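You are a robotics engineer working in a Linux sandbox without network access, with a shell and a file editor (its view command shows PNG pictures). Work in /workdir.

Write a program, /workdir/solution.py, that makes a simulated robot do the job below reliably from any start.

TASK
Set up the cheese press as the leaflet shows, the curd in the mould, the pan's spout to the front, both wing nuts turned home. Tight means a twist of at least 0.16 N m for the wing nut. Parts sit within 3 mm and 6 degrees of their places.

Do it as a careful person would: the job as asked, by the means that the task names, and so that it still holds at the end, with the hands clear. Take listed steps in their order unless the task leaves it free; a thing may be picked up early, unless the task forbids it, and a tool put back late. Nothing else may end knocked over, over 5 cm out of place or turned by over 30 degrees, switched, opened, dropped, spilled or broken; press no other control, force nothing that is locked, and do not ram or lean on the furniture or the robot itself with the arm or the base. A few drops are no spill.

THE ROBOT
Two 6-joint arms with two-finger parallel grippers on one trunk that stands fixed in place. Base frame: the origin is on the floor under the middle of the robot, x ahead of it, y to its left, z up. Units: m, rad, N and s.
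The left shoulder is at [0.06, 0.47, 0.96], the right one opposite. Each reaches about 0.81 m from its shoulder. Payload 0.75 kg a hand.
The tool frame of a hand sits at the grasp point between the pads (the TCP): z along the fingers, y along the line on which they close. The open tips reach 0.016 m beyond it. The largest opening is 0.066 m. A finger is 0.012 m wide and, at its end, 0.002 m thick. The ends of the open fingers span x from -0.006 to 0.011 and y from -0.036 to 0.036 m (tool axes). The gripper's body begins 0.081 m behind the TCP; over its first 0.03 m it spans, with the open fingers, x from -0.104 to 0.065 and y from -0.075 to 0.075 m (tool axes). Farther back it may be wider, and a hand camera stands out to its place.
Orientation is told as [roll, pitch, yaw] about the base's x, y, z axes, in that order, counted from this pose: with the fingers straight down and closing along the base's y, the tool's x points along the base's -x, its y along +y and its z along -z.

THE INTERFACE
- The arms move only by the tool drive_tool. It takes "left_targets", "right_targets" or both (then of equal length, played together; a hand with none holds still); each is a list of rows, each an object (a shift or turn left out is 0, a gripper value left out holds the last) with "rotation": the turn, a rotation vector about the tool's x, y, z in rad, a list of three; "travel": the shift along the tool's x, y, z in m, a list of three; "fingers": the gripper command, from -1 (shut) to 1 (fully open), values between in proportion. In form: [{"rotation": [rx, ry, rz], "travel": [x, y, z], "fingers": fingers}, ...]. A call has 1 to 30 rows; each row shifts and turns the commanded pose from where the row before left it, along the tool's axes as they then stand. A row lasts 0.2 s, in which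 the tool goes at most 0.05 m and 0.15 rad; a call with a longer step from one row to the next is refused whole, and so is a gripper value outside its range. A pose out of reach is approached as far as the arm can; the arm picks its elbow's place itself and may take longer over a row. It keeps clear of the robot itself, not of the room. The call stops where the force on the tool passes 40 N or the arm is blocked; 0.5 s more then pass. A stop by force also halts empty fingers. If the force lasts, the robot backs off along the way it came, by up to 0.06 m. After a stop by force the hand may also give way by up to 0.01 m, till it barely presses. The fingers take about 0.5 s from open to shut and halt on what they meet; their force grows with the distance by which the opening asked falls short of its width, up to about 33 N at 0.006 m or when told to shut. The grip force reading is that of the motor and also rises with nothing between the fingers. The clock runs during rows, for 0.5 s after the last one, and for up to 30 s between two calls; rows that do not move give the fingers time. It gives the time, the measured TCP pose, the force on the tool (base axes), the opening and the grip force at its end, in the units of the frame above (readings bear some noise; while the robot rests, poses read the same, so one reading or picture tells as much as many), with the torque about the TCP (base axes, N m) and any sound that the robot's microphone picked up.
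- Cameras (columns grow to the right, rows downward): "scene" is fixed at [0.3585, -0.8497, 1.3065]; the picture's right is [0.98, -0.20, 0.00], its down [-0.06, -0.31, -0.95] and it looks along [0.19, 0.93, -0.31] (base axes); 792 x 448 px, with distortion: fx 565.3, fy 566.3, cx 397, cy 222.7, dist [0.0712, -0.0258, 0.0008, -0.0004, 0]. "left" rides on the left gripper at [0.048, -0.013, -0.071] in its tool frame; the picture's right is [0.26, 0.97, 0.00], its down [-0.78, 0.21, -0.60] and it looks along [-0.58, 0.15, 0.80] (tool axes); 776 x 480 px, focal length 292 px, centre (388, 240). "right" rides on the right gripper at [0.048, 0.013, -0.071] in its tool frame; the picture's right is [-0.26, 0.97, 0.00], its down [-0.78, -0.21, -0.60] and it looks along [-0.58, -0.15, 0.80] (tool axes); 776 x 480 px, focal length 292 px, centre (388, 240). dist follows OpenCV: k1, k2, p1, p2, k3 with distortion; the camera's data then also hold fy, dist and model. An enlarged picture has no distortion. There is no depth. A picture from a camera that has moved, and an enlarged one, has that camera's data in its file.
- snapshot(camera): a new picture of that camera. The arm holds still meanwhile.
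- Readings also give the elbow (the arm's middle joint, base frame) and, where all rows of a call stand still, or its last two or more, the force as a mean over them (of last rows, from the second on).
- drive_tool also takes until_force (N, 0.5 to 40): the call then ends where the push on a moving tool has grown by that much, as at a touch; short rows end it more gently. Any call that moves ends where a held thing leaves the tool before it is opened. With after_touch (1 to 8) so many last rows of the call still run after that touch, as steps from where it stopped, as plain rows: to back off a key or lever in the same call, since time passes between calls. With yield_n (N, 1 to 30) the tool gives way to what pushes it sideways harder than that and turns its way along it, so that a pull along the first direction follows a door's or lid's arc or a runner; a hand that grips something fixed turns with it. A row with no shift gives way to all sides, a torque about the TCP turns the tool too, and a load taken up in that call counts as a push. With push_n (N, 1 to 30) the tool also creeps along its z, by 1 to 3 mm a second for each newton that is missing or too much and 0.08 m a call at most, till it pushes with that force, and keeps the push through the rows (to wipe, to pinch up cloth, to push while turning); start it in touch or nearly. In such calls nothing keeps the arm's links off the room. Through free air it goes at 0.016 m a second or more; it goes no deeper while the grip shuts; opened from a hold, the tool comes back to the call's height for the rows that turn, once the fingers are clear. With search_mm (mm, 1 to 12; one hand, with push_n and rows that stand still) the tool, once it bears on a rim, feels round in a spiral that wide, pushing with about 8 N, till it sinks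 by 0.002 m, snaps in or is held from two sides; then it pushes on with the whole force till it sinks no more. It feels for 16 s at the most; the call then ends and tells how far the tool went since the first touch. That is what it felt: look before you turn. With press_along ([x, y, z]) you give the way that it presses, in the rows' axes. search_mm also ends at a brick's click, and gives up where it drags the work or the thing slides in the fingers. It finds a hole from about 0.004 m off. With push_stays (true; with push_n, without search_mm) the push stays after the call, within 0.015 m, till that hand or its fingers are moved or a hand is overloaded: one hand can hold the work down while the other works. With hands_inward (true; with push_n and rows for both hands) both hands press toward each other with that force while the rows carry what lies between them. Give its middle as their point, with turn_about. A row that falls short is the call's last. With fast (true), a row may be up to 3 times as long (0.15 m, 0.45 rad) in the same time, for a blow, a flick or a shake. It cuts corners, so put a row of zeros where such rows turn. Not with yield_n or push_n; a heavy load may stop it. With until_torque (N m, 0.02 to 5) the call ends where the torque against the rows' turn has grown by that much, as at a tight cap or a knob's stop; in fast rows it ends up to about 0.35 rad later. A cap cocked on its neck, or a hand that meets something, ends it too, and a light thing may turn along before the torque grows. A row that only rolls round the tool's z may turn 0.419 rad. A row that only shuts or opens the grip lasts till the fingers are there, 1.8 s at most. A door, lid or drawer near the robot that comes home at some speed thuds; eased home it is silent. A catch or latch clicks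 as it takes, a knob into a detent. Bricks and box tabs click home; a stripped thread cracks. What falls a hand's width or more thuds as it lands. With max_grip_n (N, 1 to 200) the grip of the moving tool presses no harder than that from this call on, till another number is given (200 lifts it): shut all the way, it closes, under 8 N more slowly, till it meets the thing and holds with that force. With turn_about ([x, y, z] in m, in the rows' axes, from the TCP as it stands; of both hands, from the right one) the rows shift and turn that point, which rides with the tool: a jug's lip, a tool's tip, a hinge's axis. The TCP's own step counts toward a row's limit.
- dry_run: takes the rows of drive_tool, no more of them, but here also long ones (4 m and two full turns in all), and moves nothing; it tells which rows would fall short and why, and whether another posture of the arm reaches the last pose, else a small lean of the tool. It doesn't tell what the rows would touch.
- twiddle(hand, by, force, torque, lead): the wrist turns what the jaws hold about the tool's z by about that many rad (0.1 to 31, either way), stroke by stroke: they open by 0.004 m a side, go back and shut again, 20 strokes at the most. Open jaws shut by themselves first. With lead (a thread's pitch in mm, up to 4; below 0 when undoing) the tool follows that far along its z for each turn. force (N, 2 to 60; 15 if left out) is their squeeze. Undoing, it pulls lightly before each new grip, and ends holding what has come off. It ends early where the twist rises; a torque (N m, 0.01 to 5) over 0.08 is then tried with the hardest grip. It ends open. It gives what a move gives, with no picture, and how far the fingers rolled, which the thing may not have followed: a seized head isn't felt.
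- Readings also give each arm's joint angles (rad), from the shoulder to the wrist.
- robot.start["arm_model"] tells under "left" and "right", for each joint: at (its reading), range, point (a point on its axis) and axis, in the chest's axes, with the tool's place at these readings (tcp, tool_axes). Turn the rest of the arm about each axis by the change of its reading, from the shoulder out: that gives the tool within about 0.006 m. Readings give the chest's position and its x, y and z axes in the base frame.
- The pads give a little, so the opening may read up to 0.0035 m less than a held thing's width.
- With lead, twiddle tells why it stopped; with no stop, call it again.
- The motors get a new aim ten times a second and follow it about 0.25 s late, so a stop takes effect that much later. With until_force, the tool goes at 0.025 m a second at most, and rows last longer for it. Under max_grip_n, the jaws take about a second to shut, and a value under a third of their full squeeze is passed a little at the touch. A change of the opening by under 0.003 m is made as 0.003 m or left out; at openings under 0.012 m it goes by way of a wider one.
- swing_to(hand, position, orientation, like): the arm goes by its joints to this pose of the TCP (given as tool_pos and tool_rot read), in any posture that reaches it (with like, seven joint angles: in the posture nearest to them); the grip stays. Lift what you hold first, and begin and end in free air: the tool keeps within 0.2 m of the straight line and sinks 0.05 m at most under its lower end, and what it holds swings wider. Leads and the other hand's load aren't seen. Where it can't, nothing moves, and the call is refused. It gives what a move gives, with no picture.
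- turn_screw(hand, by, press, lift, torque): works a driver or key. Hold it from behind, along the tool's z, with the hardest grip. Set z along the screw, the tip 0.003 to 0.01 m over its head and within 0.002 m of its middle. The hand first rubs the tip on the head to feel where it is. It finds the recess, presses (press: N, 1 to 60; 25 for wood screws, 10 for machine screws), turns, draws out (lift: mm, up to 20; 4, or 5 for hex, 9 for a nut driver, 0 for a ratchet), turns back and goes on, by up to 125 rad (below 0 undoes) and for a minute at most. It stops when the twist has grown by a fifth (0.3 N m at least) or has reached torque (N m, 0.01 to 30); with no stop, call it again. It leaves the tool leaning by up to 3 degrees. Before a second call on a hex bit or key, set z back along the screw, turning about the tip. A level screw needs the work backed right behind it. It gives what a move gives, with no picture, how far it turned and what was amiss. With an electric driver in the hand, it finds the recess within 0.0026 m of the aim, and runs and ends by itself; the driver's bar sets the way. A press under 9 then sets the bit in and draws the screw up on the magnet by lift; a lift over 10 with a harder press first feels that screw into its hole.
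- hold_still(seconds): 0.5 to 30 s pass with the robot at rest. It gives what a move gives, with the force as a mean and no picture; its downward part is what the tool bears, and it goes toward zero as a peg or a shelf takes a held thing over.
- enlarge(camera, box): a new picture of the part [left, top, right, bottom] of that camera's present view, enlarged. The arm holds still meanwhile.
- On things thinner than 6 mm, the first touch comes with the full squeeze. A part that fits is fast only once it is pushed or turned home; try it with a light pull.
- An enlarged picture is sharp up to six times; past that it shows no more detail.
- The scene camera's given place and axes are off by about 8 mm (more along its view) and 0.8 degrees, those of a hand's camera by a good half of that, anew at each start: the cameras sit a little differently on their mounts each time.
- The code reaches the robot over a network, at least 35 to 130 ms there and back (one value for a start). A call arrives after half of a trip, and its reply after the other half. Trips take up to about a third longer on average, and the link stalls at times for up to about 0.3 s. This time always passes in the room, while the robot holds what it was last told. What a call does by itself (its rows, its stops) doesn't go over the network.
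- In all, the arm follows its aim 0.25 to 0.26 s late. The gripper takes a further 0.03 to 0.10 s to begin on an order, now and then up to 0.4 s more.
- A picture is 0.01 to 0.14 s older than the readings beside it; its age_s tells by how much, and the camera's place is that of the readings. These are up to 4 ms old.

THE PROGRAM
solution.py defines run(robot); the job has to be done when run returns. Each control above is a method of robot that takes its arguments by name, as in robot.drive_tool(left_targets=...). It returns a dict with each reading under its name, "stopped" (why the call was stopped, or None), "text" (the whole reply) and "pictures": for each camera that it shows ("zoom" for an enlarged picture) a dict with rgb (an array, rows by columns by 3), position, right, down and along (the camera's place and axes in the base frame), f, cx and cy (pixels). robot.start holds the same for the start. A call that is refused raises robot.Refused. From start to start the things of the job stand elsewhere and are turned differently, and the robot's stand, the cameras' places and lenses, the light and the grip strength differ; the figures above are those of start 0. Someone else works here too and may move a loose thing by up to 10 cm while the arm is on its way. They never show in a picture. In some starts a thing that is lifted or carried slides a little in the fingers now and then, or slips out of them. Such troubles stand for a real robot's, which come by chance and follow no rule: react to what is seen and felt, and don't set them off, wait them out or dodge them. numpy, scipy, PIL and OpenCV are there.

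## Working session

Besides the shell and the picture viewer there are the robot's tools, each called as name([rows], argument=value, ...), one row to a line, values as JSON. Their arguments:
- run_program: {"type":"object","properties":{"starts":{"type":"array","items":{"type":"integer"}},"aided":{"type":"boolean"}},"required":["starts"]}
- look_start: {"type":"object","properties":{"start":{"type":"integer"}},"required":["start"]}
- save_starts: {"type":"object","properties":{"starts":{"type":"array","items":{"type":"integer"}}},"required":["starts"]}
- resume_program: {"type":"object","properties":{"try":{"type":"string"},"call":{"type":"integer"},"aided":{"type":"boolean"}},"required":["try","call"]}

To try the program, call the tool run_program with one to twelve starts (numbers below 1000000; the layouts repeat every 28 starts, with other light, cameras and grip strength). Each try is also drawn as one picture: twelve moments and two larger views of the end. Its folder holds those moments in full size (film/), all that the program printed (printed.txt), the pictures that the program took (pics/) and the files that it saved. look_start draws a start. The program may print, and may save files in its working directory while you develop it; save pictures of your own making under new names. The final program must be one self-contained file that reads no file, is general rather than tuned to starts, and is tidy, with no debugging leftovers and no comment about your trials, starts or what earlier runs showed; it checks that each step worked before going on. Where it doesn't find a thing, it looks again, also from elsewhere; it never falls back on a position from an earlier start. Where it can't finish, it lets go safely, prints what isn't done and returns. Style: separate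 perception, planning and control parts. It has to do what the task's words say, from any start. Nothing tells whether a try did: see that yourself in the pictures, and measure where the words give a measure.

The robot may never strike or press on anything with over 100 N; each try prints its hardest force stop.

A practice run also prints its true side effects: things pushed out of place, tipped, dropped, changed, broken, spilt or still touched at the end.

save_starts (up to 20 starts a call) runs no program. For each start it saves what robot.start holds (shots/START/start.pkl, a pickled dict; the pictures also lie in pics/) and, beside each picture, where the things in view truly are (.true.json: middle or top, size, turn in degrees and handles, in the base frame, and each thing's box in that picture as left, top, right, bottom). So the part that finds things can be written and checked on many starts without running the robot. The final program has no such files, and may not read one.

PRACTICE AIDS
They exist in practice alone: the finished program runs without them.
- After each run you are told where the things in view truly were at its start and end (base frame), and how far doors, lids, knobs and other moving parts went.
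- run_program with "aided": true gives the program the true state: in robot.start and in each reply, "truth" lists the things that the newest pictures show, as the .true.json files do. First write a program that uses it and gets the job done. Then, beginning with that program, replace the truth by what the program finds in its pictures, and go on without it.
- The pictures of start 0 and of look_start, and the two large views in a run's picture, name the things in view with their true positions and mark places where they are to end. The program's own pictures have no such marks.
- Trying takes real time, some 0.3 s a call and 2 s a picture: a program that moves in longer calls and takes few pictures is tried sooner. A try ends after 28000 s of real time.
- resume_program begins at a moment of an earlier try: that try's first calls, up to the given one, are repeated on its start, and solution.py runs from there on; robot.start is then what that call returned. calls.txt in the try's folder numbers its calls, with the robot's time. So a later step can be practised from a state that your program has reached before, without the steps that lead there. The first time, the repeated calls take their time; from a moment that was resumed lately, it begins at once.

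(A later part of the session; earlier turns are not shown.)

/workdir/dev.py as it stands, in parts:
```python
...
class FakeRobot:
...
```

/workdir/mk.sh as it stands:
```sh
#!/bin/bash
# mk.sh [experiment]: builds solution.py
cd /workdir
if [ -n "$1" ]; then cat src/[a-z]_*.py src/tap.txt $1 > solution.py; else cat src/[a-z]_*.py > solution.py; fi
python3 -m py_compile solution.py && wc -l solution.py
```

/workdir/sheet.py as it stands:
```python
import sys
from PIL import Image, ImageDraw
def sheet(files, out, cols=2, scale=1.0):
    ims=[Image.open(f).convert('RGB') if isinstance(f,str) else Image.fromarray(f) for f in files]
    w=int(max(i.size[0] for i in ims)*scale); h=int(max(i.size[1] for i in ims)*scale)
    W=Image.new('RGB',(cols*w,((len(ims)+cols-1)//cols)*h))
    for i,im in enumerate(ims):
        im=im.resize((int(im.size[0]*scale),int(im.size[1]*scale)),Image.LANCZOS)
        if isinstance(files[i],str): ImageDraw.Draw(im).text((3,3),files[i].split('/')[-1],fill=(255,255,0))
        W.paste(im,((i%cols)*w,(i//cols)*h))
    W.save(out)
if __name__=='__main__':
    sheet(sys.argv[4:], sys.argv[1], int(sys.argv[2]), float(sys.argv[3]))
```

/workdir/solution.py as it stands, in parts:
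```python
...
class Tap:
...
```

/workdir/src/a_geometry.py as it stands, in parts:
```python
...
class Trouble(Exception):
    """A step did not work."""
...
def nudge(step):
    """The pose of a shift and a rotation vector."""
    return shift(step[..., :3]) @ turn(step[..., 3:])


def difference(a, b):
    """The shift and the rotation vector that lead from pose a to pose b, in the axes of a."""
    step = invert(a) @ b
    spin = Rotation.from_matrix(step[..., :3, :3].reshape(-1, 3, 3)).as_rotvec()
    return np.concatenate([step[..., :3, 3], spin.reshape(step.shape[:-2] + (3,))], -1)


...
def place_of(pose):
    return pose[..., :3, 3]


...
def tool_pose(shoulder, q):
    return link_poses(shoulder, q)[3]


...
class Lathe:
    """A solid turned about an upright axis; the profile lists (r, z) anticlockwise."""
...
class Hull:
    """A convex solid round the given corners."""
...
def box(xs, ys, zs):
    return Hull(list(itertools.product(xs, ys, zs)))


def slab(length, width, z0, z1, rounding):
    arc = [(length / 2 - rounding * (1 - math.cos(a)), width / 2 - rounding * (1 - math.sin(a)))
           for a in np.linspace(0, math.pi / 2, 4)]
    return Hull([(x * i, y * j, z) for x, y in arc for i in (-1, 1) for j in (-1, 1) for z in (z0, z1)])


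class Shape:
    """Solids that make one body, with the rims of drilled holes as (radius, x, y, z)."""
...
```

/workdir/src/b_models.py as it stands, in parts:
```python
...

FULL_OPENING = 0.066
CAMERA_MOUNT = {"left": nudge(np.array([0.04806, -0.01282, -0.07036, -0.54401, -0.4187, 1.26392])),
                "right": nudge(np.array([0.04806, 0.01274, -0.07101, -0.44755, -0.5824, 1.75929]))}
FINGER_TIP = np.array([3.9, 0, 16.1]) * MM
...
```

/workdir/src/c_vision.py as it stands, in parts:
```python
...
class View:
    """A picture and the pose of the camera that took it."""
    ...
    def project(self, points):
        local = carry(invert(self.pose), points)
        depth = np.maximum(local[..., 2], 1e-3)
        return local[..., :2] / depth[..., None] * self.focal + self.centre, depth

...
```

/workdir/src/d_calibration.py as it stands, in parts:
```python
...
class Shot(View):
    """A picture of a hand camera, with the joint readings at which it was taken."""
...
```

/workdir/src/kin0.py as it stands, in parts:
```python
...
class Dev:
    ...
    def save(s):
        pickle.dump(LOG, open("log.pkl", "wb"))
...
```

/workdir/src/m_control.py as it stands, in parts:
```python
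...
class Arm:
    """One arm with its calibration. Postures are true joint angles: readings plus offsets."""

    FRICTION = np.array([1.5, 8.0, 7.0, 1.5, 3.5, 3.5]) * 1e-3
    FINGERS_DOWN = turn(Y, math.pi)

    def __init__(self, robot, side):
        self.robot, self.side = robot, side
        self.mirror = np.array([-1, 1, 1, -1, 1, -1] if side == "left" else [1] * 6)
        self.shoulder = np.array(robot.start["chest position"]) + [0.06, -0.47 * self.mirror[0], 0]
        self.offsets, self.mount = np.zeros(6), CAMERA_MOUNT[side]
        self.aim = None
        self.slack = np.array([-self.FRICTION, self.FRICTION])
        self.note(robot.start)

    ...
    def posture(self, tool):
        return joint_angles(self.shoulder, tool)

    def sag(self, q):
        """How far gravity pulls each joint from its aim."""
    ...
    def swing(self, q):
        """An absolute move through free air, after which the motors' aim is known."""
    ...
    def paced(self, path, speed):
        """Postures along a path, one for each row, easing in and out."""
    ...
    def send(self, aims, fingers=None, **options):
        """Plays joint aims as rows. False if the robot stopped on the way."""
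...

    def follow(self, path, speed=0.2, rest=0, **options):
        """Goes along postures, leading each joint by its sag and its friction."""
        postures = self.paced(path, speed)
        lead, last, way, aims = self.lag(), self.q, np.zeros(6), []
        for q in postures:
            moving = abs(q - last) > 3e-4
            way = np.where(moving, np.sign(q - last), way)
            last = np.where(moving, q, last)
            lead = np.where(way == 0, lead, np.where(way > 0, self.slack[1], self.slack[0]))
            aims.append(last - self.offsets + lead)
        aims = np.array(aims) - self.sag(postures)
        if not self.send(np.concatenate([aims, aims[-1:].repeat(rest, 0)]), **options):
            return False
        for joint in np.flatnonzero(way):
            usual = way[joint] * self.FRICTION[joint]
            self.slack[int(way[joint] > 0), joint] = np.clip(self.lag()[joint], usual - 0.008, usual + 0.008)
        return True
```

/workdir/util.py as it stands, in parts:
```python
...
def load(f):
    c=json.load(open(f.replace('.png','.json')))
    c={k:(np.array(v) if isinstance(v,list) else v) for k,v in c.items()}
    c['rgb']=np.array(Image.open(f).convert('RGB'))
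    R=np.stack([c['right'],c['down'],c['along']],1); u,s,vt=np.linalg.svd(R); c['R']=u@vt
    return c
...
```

```bash
cd /workdir && cat > t13.py <<'E'
exec(open('dev.py').read())
np.set_printoptions(precision=1)
rows=[]
for s in range(6):
    S=pickle.load(open(f'runs/010_start{s}/servo.pkl','rb')); rb=FakeRobot(s); arms={k:Arm(rb,k) for k in('left','right')}
    prev={}
    for side,kind,q,got,aim,st in S:
        a=arms[side]
        if side in prev and kind in('big','it0'):
            d=got-prev[side]; lag=aim-got+a.sag(got)
            rows.append((s,side=='left',kind=='big',d,lag,a.sag(got)))
        prev[side]=got
D=np.array([r[3] for r in rows]);L=np.array([r[4] for r in rows])*1e3;G=np.array([r[5] for r in rows])*1e3;S=np.array([r[0]*2+r[1] for r in rows]);B=np.array([r[2] for r in rows])
for j in range(6):
    m=abs(D[:,j])>.008; w=np.sign(D[m,j]); A=np.c_[w,w*abs(G[m,j]),w*B[m],np.ones(m.sum()),G[m,j]]
    x=np.linalg.lstsq(A,L[m,j],rcond=None)[0]; r=L[m,j]-A@x
    print(j,m.sum(),np.round(x,2).tolist(),'sd %.2f'%r.std(),'per start bias',np.array([r[S[m]==k].mean() for k in range(12)]),'fric',np.array([(r*w)[S[m]==k].mean() for k in range(12)]),'sagrange',G[m,j].min().round(),G[m,j].max().round())
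E
python3 t13.py; tail -5 runs/010_start3/calls.txt; python3 - <<'E'
import pickle
L=pickle.load(open('/workdir/runs/010_start3/log.pkl','rb'))
for e in L[:2]+L[20:21]: print(e['name'],[k for k in e]); print(e['text'][:900])
E
```

```text
0 125 [2.61, 0.0, -0.41, -0.31, 0.0] sd 3.60 per start bias [ 1.7 -1.   2.6 -1.3  0.9 -2.1 -0.4 -1.8 -1.5  0.5  0.8 -2.4] fric [-0.2  2.6  0.   0.4 -0.2 -2.2 -1.1  1.2 -0.2  0.5  0.6  0. ] sagrange 0.0 0.0
1 131 [0.88, 0.69, 1.39, 0.29, -0.11] sd 4.60 per start bias [ 1.4 -1.6  2.8 -0.6 -1.1 -1.5  1.2 -2.6  0.9 -1.3 -0.3 -2.5] fric [-1.2  1.5  0.8  1.4 -0.6  1.8 -0.2 -0.7 -0.3 -0.8  0.7 -1.7] sagrange 3.0 15.0
2 130 [-19.29, 3.21, -1.55, -34.22, 3.79] sd 6.64 per start bias [-1.  -0.6 -3.2 -1.3  3.   1.8 -0.7  4.8 -3.1  2.5 -0.3  4. ] fric [-1.6  5.   0.7  1.3 -0.5 -1.1  0.5 -0.9 -0.8 -0.5  1.2 -2.8] sagrange 8.0 9.0
3 112 [0.71, 0.43, 0.41, 0.08, 0.36] sd 3.63 per start bias [-2.   1.5 -2.   0.9 -1.1  0.5  0.7  1.1  1.  -0.3 -0.7  1.9] fric [ 0.2  1.4 -1.1  1.   0.7 -1.4 -0.2 -1.5  0.1 -0.8  0.7  0.9] sagrange -7.0 7.0
4 117 [0.11, 0.8, 1.84, 1.61, -0.36] sd 4.19 per start bias [ 0.8  0.2  1.5  2.4 -2.2 -0.5 -0.9 -2.1  2.5 -3.8  0.9 -0.9] fric [-1.7  2.1 -0.8  0.8  1.4  0.5  0.6 -0.3 -0.  -1.8  0.7 -2.3] sagrange 0.0 2.0
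5 124 [2.31, 3.06, 0.96, -0.44, 3.26] sd 4.59 per start bias [ 0.9  0.1  2.8  0.3  0.4 -1.9 -1.8 -0.9 -1.5  2.3  0.4 -1.9] fric [ 0.1  3.6 -1.1  1.  -0.3 -0.2  0.6 -2.3  1.  -2.7  0.9 -1.3] sagrange -1.0 1.0
71 80.8 s drive_tool
72 80.9 s snapshot
73 83.5 s drive_tool
74 83.5 s snapshot
75 86.7 s drive_tool
swing_to ['stopped', 'text', 'time_s', 'left_tool_pos', 'left_tool_rot', 'left_force', 'left_moment', 'left_width', 'left_finger_force', 'left_joint angles', 'left_elbow', 'right_tool_pos', 'right_tool_rot', 'right_force', 'right_moment', 'right_width', 'right_finger_force', 'right_joint angles', 'right_elbow', 'chest position', 'chest axes', 'truth', 'pictures', 'n', 'name', 'kw', 'real', 'wall']
time_s: 1.2
left_tool_pos: [0.3972, 0.4707, 1.1334]
left_tool_rot: [-0.002, 0.014, 0.0]
left_force: [1.5, 0.0, 2.2]
left_moment: [0.07, 0.23, 0.03]
left_width: 0.0659
left_finger_force: 0.0
left_joint angles: [-0.003, -0.037, 0.0, 1.368, 0.002, 1.824, -0.003]
left_elbow: [0.1089, 0.4701, 1.2622]
right_tool_pos: [0.2273, -0.3481, 1.2103]
right_tool_rot: [0.124, -0.173, -0.014]
right_force: [1.2, 1.0, -0.7]
right_moment: [0.05, -0.23, -0.04]
right_width: 0.0659
right_finger_force: 0.0
right_joint angles: [0.634, -0.504, 0.0, 1.536, -0.003, 1.897, 0.634]
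right_elbow: [-0.0151, -0.5249, 1.2509]
chest position: [-0.0, -0.0, 0.96]
chest axes: [[1.0, 0.0, 0.0], [0.0, 1.0, 0.0], [0.0, 0.0, 1.0]]
drive_tool ['stopped', 'text', 'time_s', 'left_tool_pos', 'left_tool_rot', 'left_force', 'left_moment', 'left_width', 'left_finger_force', 'left_joint angles', 'left_elbow', 'right_tool_pos', 'right_tool_rot', 'right_force', 'right_moment', 'right_width', 'right_finger_force', 'right_joint angles', 'right_elbow', "right joints allow a turn about the tool's z of", 'chest position', 'chest axes', 'truth', 'pictures', 'n', 'name', 'kw', 'real', 'wall']
time_s: 3.6
left_tool_pos: [0.3973, 0.4708, 1.1333]
left_tool_rot: [-0.002, 0.012, 0.0]
left_force: [1.7, -0.3, 1.6]
left_moment: [0.07, 0.18, 0.04]
left_width: 0.0659
left_finger_force: 0.1
left_joint angles: [-0.003, -0.037, 0.0, 1.368, 0.002, 1.824, -0.003]
left_elbow: [0.1081, 0.4701, 1.262]
right_tool_pos: [0.4805, -0.2032, 1.227]
right_tool_rot: [0.637, 0.559, -0.736]
right_force: [-11.9, -3.6, -9.8]
right_moment: [-0.2, 0.12, 0.1]
right_width: 0.0659
right_finger_force: 0.1
right_joint angles: [0.293, 0.34, 0.0, 0.745, 0.738, 1.632, 1.431]
right_elbow: [0.2099, -0.425, 1.223]
right joints allow a turn about the tool's z of: [1.571, -4.363]
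chest position: [-0.0, -0.0, 0.96]
chest axes: [[1.0, 0.0, 0.0], [0.0, 1.0, 0.0], [0.0, 0.0, 1.0]]
drive_tool ['stopped', 'text', 'time_s', 'left_tool_pos', 'left_tool_rot', 'left_force', 'left_moment', 'left_width', 'left_finger_force', 'left_joint angles', 'left_elbow', 'right_tool_pos', 'right_tool_rot', 'right_force', 'right_moment', 'right_width', 'right_finger_force', 'right_joint angles', 'right_elbow', "right joints allow a turn about the tool's z of", 'chest position', 'chest axes', 'truth', 'pictures', 'n', 'name', 'kw', 'real', 'wall']
time_s: 27.5
left_tool_pos: [0.3976, 0.4709, 1.1331]
left_tool_rot: [-0.004, 0.01, 0.002]
left_force: [0.8, 1.1, -0.1]
left_moment: [0.01, 0.06, 0.01]
left_width: 0.0659
left_finger_force: 0.0
left_joint angles: [-0.003, -0.037, 0.0, 1.37, 0.003, 1.822, -0.003]
left_elbow: [0.1081, 0.4701, 1.262]
right_tool_pos: [0.304, -0.3912, 1.2121]
right_tool_rot: [-0.004, -0.094, 0.3]
right_force: [-0.1, -0.4, 3.3]
right_moment: [-0.02, 0.25, 0.03]
right_width: 0.0659
right_finger_force: 0.0
right_joint angles: [0.316, -0.276, 0.0, 1.337, -0.005, 1.986, 0.014]
right_elbow: [0.037, -0.4779, 1.265]
right joints allow a turn about the tool's z of: [2.967, -2.967]
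chest position: [-0.0, -0.0, 0.96]
chest axes: [[1.0, 0.0, 0.0], [0.0, 1.0, 0.0], [0.0, 0.0, 1.0]]
```

```bash
cd /workdir && cat > t14.py <<'E'
exec(open('dev.py').read())
np.set_printoptions(precision=1)
for s in (0,3):
    S=pickle.load(open(f'runs/010_start{s}/servo.pkl','rb')); rb=FakeRobot(s); arms={k:Arm(rb,k) for k in('left','right')}
    prev={}
    for side,kind,q,got,aim,st in S[:32] if s==0 else S[8:32]:
        a=arms[side]; lag=aim-got+a.sag(got); d=got-prev.get(side,got); prev[side]=got
        print(kind.ljust(4),'moved',(d*1e3).clip(-99,99).round().astype(int),'lag',(lag*1e3).round().astype(int),'err mm',(place_of(tool_pose(a.shoulder,got))-place_of(tool_pose(a.shoulder,q)))*1e3)
E
python3 t14.py; cat runs/011_start3/printed.txt | head -30; cat runs/012_start3/printed.txt
```

```text
big  moved [0 0 0 0 0 0] lag [  2  -2  16  -1 -13   1] err mm [ 1.5 -1.2  2.5]
big  moved [ 99 -99  99 -99 -99  99] lag [ 9 -3 -2 -8 -3 11] err mm [ 1.5 -1.9  0.1]
big  moved [-99  99 -99 -99  99  99] lag [ -3   9 -10  -2   5   2] err mm [-1.9  2.3  0.1]
big  moved [-35 -99  99  99  99 -99] lag [-4 -2  5  0  2 -4] err mm [-0.5  0.1  1.8]
big  moved [ 99  99 -99 -99  99 -99] lag [ 0  5 -3 -2 -1 -5] err mm [-1.4  2.3  0.7]
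big  moved [ 99  99  99 -99 -99 -99] lag [ 4  7  2 -2 -1 -2] err mm [ 0.9 -1.1 -0.1]
big  moved [-99  99 -99  99 -83  99] lag [-2  6  2  3 -5  7] err mm [ 0.6 -1.5  1.5]
big  moved [-99  99 -99 -99  99 -99] lag [ -2  15 -12  -4   4  -5] err mm [-1.1 -0.3 -0. ]
it0  moved [ 94 -99  99  99  81  99] lag [  4   6 -10  -1   3   2] err mm [ 1.7  0.7 -1.8]
it1  moved [ -3  -6   2   3 -10 -10] lag [-2 -8  3  2  2 -3] err mm [ 2.   0.7 -0.5]
it2  moved [-3 -3  1  2  6  0] lag [ 2 -8  2  0  5  4] err mm [ 0.3 -0.3 -0.2]
wait moved [0 0 0 0 0 0] lag [ 2 -7  1  0  5  4] err mm [ 0.2 -0.3 -0.2]
it0  moved [-19 -26  29   2  -1 -18] lag [ 2 -9  7 -4 -1  0] err mm [-0.1 -0.5  0.7]
it1  moved [ 1 -4  7  0 -5  1] lag [ 7 -6  3 -6  0  6] err mm [-0.6 -0.4 -0.2]
it2  moved [ 8  2 -1 -8  1  2] lag [  2   7 -13   0   5   6] err mm [-0.3  0.1 -0.5]
wait moved [ 0  0 -1  0  0  0] lag [  2   7 -13   0   5   6] err mm [-0.3  0.1 -0.4]
it0  moved [-9  1 -2  6 -3 -5] lag [ -1  11 -15   2   1  -4] err mm [-1.2  0.5  0.4]
it1  moved [-5  8 -6  2 -1 -4] lag [  0   7 -12   1   7  -3] err mm [ 1.5  0.4 -0.1]
it2  moved [-4 -2  1 -1  6 -2] lag [ 7 -8  5 -1  3  8] err mm [ 0.1 -1.2  0. ]
wait moved [ 0 -1  1  0  0  0] lag [ 7 -7  4 -1  3  8] err mm [-0.1 -1.3 -0.1]
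it0  moved [ 99  99 -99 -99 -99  99] lag [  2  17 -20  -5  13   0] err mm [ 0.9 -0.5 -0.9]
it1  moved [  2   9 -16   0  17   1] lag [ 7 11 -9 -6  5  9] err mm [ 0.4  0.3 -0.8]
it2  moved [ 3 -1  0 -6 -5 11] lag [  3 -13  12  -1  -6   1] err mm [0.8 1.  0.1]
wait moved [0 0 0 0 0 0] lag [  3 -13  12  -1  -6   1] err mm [0.8 1.  0.1]
it0  moved [  6 -31  63   5 -30   2] lag [  4 -14  14  -1  -7   0] err mm [-0.8  1.6  0.1]
it1  moved [ -1  -6  13  -1 -11  -1] lag [ 0 -9  3 -3  2  0] err mm [-0.7  1.1 -1. ]
it2  moved [ -1   9 -17  -1  15  -1] lag [-1  6 -3 -3 -1  1] err mm [-0.   0.6 -0.1]
wait moved [ 0  1 -2  0  1  0] lag [-1  6 -1 -3 -2  1] err mm [0.1 0.6 0.1]
it0  moved [ 1  3 -6 -2  4  2] lag [-6  7 -1  1 -5 -3] err mm [-1.8  0.4  0.2]
it1  moved [ -9   2   2   2 -15  -4] lag [-1  5  1  2  3 -3] err mm [ 2.5 -0.6 -0.4]
it2  moved [ 7  2 -3  2  9  1] lag [  1 -12   0   1  -2   0] err mm [ 0.   1.7 -1. ]
wait moved [-1  0  0  2  0 -1] lag [  2 -12   1  -2  -2   1] err mm [-0.1  1.7 -0.8]
it0  moved [0 0 0 0 0 0] lag [  7   9 -15   3   7   5] err mm [ 2.8 -0.5 -1.5]
it1  moved [ 7 -7  1 -3  7  4] lag [ 9 -8  9 -6  5  5] err mm [-0.7 -0.2  0.1]
it2  moved [ 7  5  0 -7 -1  3] lag [ 4  5  8 -1 -6  2] err mm [ 0.5  0.6 -1.2]
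wait moved [0 1 0 0 0 0] lag [ 3  5  9 -1 -6  2] err mm [ 0.7  0.7 -1.3]
it0  moved [-24 -33  33  10  -8 -25] lag [-1 -8 10  1 -5 -4] err mm [0.1 0.4 0.3]
it1  moved [ 5 -1  3 -8  3  9] lag [-1 -7  8  4  3  1] err mm [-0.8 -0.1 -0.2]
it2  moved [-1  1 -8  0 -2 -1] lag [-5  6 -9  6 -5 -6] err mm [0.2 0.1 1.7]
wait moved [-1  0  0  1 -1  0] lag [-4  6 -8  4 -4 -7] err mm [0.4 0.1 1.9]
it0  moved [-18   3   7  13  -5 -14] lag [ 2  7  6 -3 -2 -2] err mm [ 0.3 -0.2 -0.2]
it1  moved [ 2  4 -4  0  6  0] lag [ 5  5 -6 -5  1  5] err mm [0.2 0.2 0. ]
it2  moved [ 4 -1  0 -8  0  0] lag [  7 -10   9  -5  -4   9] err mm [ 0.2 -0.4  0.3]
wait moved [0 0 0 0 0 0] lag [  7 -10   9  -5  -4   9] err mm [ 0.2 -0.5  0.3]
it0  moved [ 99  99 -99 -99 -99  99] lag [ -6  13 -15   3   5 -11] err mm [-1.9  1.4  0.2]
it1  moved [-13   4  -6  12   1 -17] lag [ -2  14 -17  -3   8  -3] err mm [ 0.5 -0.6  0.1]
it2  moved [-1  3 -5 -3  3  5] lag [  4  13 -12  -6   8   4] err mm [ 1.4 -1.1  0.4]
wait moved [0 0 0 0 0 0] lag [  4  13 -12  -6   8   4] err mm [ 1.4 -1.1  0.4]
it0  moved [ 16 -28  62 -11 -34  16] lag [  0 -11   8  -1  -3   1] err mm [ 0.5  1.4 -0.2]
it1  moved [-5  0 -6  4 11 -4] lag [ -1 -12  -6  -1   2  -2] err mm [-0.2 -0.7  1.1]
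it2  moved [ 0 -4  4  0 -5  2] lag [-1 -9  9  1 -4  0] err mm [-0.5 -1.1  1.9]
wait moved [ 0  1 -2  1  3  0] lag [ -1 -10  12   0  -7   1] err mm [-0.6 -1.1  1.9]
it0  moved [  0  12   0  -1 -11   0] lag [ -3  11 -14   4   4  -5] err mm [ 1.5  1.4 -2.6]
it1  moved [  0  -1 -20   3  16  -1] lag [-6 -9 -3  5 -2 -8] err mm [-0.8  0.6  3.5]
it2  moved [ 0  0 16  1 -7  0] lag [ -8 -10   5   5  -2 -10] err mm [-0.2  1.  -1.7]
wait moved [ 0 -1  1  0 -1  0] lag [ -8  -9   4   5  -2 -10] err mm [-0.3  0.9 -1.8]
zero Fx [9.1 8.2 7.6 7.1 6.5 6.3 5.8 5.5 5.3 4.9] Fz [6.2 5.8 5.2 4.8 4.2 3.9 3.6 3.3 3.  2.6] 
   q0 [-1.9 -1.9 -1.9 -1.9 -1.9 -1.9 -2.2 -2.2 -2.2 -2.2] q sd [0.1 1.  1.2 0.1 0.6 0.1]
1um Fx [4.5 4.3 4.  3.7 3.3 3.2 3.4 3.2 2.6 1.9] Fz [2.6 2.1 1.9 2.  1.5 1.5 1.7 1.5 1.2 0.5] 
   q0 [-2.2 -1.1 -1.1 -1.1 -0.8 -0.8 -0.8 -0.8 -0.8 -0.8] q sd [0.4 0.4 0.7 1.  1.5 0.4]
.1mm Fx [-5.  -4.4 -3.7 -3.6 -2.9 -2.6 -2.5 -2.  -1.8 -1.5] Fz [-6.4 -5.2 -4.6 -4.3 -3.9 -3.3 -3.  -2.6 -2.4 -2.1] 
   q0 [-1.1 -0.8 -1.1 -1.1 -0.8 -1.1 -1.1 -0.   0.3  0.3] q sd [0.6 0.6 1.2 1.2 0.8 0.6]
.3mm Fx [-1.5 -1.1 -0.9 -0.7 -1.1 -0.6 -0.6 -0.3 -0.5  0.3] Fz [-2.  -1.5 -1.4 -1.1 -1.2 -1.  -0.7 -1.1 -0.8 -0.9] 
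   q0 [-0.2 -0.2  0.1  0.1  0.1  0.1  0.1  0.1  0.3  0.3] q sd [0.2 0.2 0.7 0.1 0.5 0.2]
1mm Fx [-2.9 -0.9 -3.1 -2.8  0.2  0.3  1.   0.9  0.5 -2.6] Fz [-3.4 -1.2 -3.7 -3.   0.5 -0.1  1.   0.8  1.  -2. ] 
   q0 [0.9 0.9 0.9 1.2 1.2 1.2 1.2 1.2 1.4 1.4] q sd [0.2 0.2 0.6 0.1 0.4 0.2]
.1mmx10 Fx [ 1.2 -0.1 -2.5  0.1  1.4  4.5 -2.1  0.6  2.  -3.2] Fz [ 0.8 -0.3 -1.9  0.2  1.4  4.  -2.3  1.   1.6 -3.7] 
   q0 [1.4 1.4 1.4 1.4 1.7 1.7 2.  2.  2.  2. ] q sd [0.2 0.4 1.  0.1 0.6 0.2]
3mm Fx [ 1.  -0.4 -1.  -0.8 -1.8 -0.8  0.9 -3.8 -2.   1. ] Fz [ 1.2  0.1 -0.7 -0.4 -1.1 -0.5  1.2 -3.2 -1.5  0.7] 
   q0 [4.1 3.3 5.  3.8 6.  5.2 5.2 5.2 6.9 4.1] q sd [1.  0.4 1.  0.7 0.7 0.9]
roll Fx [ 0.4  5.   2.7 -0.8  0.4  3.9 -6.2 -1.6 -1.8  1.6] Fz [ 0.9  5.4  2.9 -0.5 -0.3  4.  -5.9 -2.2 -1.9  1.4] 
   q0 [2.1 1.7 2.1 1.6 2.1 1.6 1.4 1.9 1.6 2.1] q sd [ 0.3  0.5  0.7  1.5  2.7 21.2]
zero2 Fx [4.  3.9 3.2 3.5 3.2 2.7 2.3 2.2 2.3 2.1] Fz [3.8 3.4 3.  2.9 2.3 2.4 1.9 1.6 2.  1.9] 
   q0 [2.1 2.1 1.8 1.8 1.8 1.8 1.8 1.8 1.6 1.6] q sd [0.2 0.2 0.5 0.1 0.3 0.2]
```

```bash
cd /workdir && cat >> src/b_models.py <<'E'


# ---- The parts; each stands on the origin of its frame ----------------------------------

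ROD_X, ROD_TOP, BASE_TOP = 0.095, 0.235, 0.028
WING = [(8, 3.3), (18, 8), (23, 17), (23, 20.5), (19.3, 24), (15.4, 23.7), (8, 14.2)]

RODS = [Lathe([(0, 0), (7.2, 0), (7.2, 6.5), (3.8, 6.5), (3.8, 206), (3, 207), (0, 207)], (x, 0, 28)) for x in (-95, 95)]
PEGS = [Lathe([(0, 0), (3.5, 0), (3.5, 7), (1.5, 9.5), (0, 9.5)], (x, y, 28)) for x in (-45.7, 45.7) for y in (-45.7, 45.7)]
SHAPES = {
    "base": Shape(slab(240, 160, 2, 28, 12), *RODS, *PEGS),
    "pan": Shape(Lathe([(0, 0), (60, 0), (60, 18), (57.4, 18), (56.4, 16), (56.4, 3.5), (0, 3.5)]),
                 box((-9, -7), (-88, -59), (5, 15)), box((7, 9), (-88, -59), (5, 15)), box((-7, 7), (-88, -59), (5, 7))),
    "grid": Shape(Lathe([(0, 0), (55.5, 0), (55.5, 5), (45, 5), (45, 11.5), (42.3, 11.5), (40.6, 9), (40.6, 5), (0, 5)]),
                  box((49, 53), (-10, 10), (5, 34))),
    "mould": Shape(Lathe([(36, 0), (39, 0), (39, 75), (36.7, 75), (36, 73)])),
    "curd": Shape(Lathe([(0, 0), (29, 0), (32, 4), (32, 51), (28, 55), (0, 55)])),
    "follower": Shape(Lathe([(0, 0), (35.5, 0), (35.5, 10), (9, 10), (9, 26), (7, 28), (0, 28)])),
    "pusher": Shape(Lathe([(11, 0), (18, 0), (18, 50), (6, 50), (6, 62), (4, 64), (0, 64), (0, 21), (9.7, 21), (9.7, 1.5)])),
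    "bar": Shape(slab(232, 36, 0, 20, 6), holes=[(5, -95, 0, 20), (5, 95, 0, 20), (6.5, 0, 0, 20)]),
    "spring": Shape(Lathe([(6.4, 0), (9, 0), (9, 40), (6.4, 40)])),
    "washer": Shape(Lathe([(4.25, 0), (13, 0), (13, 5), (5, 5), (4.25, 4.2)])),
    "nut": Shape(Lathe([(5, 0), (9, 0), (9, 14), (5, 14), (4.2, 13), (4.2, 1)]),
                 *[Hull([(side * x, y, z) for x, z in WING for y in (-2, 2)]) for side in (-1, 1)]),
    "board": Shape(slab(320, 270, 0, 10, 15)),
}
E
python3 - <<'E'
s=open('/workdir/src/m_control.py').read()
s=s.replace('''    FRICTION = np.array([1.5, 8.0, 7.0, 1.5, 3.5, 3.5]) * 1e-3
''','''    FRICTION = np.array([2.5, 2.0, 8.5, 1.2, 2.2, 4.0]) * 1e-3
    FRICTION_BY_LOAD = np.array([0, 0.65, 0, 0.45, 0.8, 0])
''').replace('''        self.slack = np.array([-self.FRICTION, self.FRICTION])
''','')
a=s.index("    def follow(")
s=s[:a]+'''    def aims(self, postures):
        """The aims that take the arm through postures: each joint is led by its sag and its friction."""
        last, way, ways = self.q, np.zeros(6), []
        for q in postures:
            moving = abs(q - last) > 7e-4
            way, last = np.where(moving, np.sign(q - last), way), np.where(moving, q, last)
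            ways.append(way)
        sag = self.sag(postures)
        return postures - self.offsets - sag + np.array(ways) * (self.FRICTION + self.FRICTION_BY_LOAD * abs(sag))

    def follow(self, path, speed=0.2, rest=0, **options):
        aims = self.aims(self.paced(path, speed))
        return self.send(np.concatenate([aims, aims[-1:].repeat(rest, 0)]), **options)

    def line(self, start, end):
        """Postures along the straight way between two tool poses."""
        step = difference(start, end)
        shares = np.linspace(0, 1, 2 + int(norm(step[:3]) / 0.01 + norm(step[3:]) / 0.05))[1:]
        return self.posture(start @ nudge(shares[:, None] * step))

    def glide(self, tool, speed=0.1, rest=0, **options):
        path = self.line(self.tool, tool)
        if np.isnan(path).any():
            raise Trouble(f"the {self.side} arm does not reach there")
        return self.follow(path, speed, rest, **options)

    def set_fingers(self, opening, rows=1, **options):
        self.send(self.aim[None].repeat(rows, 0), opening, **options)

    def snapshot(self):
        return Shot(self.robot.snapshot(camera=self.side)["pictures"][self.side], self)

    def close_up(self, points, margin=1.15):
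        """An enlarged picture round the given points."""
        frame = View({"rgb": np.zeros((*PICTURE_SIZE[::-1], 3)), "f": FOCAL_LENGTH, "cx": PICTURE_SIZE[0] / 2,
                      "cy": PICTURE_SIZE[1] / 2}, self.tool @ self.mount)
        pixels = frame.project(points)[0].clip(0, PICTURE_SIZE)
        size = PICTURE_SIZE * np.clip((np.ptp(pixels, axis=0) / PICTURE_SIZE).max() * margin + 0.04, 1 / 6, 1)
        corner = ((pixels.min(0) + pixels.max(0) - size) / 2).clip(0, PICTURE_SIZE - size)
        window = np.r_[corner, corner + size].round().astype(int).tolist()
        return Shot(self.robot.enlarge(camera=self.side, box=window)["pictures"]["zoom"], self)
'''
open('/workdir/src/m_control.py','w').write(s)
s=open('/workdir/src/b_models.py').read()
s=s.replace("FULL_OPENING = 0.066\n","FULL_OPENING = 0.066\nPICTURE_SIZE, FOCAL_LENGTH = np.array([776, 480]), 292.0\n")
open('/workdir/src/b_models.py','w').write(s)
E
cat > exp/e8.py <<'E'
SURVEY = np.array([[0.29, 0.34, 0.75, 0.74, 1.63, 1.43], [0.7, -0.11, 1.35, 0.41, 1.23, 2.07], [-0.31, 0.15, 1.0, 0.23, 1.41, 2.77], [-0.34, -0.53, 1.69, 0.67, 1.55, 1.22], [0.75,-0.15,1.2,0,1.95,0.0], [1.14, -0.03, 1.29, -0.7, 1.4, -2.69], [0.77, 0.13, 1.08, -0.45, 1.31, -2.56], [0.22, 0.3, 0.82, -0.93, 1.91, -2.85]])
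PARK = np.array([-0.2,-0.8,1.85,0,1.8,0])
def run(robot):
    robot = Tap(robot); S = []
    for side in ("right", "left"):
        a = Arm(robot, side)
        q = a.q; q[1] -= .3; q[4] = 1.9; a.swing(q)
        for q in SURVEY * a.mirror:
            a.follow([q], 0.3, rest=1); S.append((side, 'big', q, a.q, a.aim, a.stopped))
            robot.snapshot(camera=side)
        a.follow([PARK * a.mirror], .3)
    _pk.dump(S, open('servo.pkl', 'wb')); robot.save()
E
./mk.sh exp/e8.py
```

```text
827 solution.py
```

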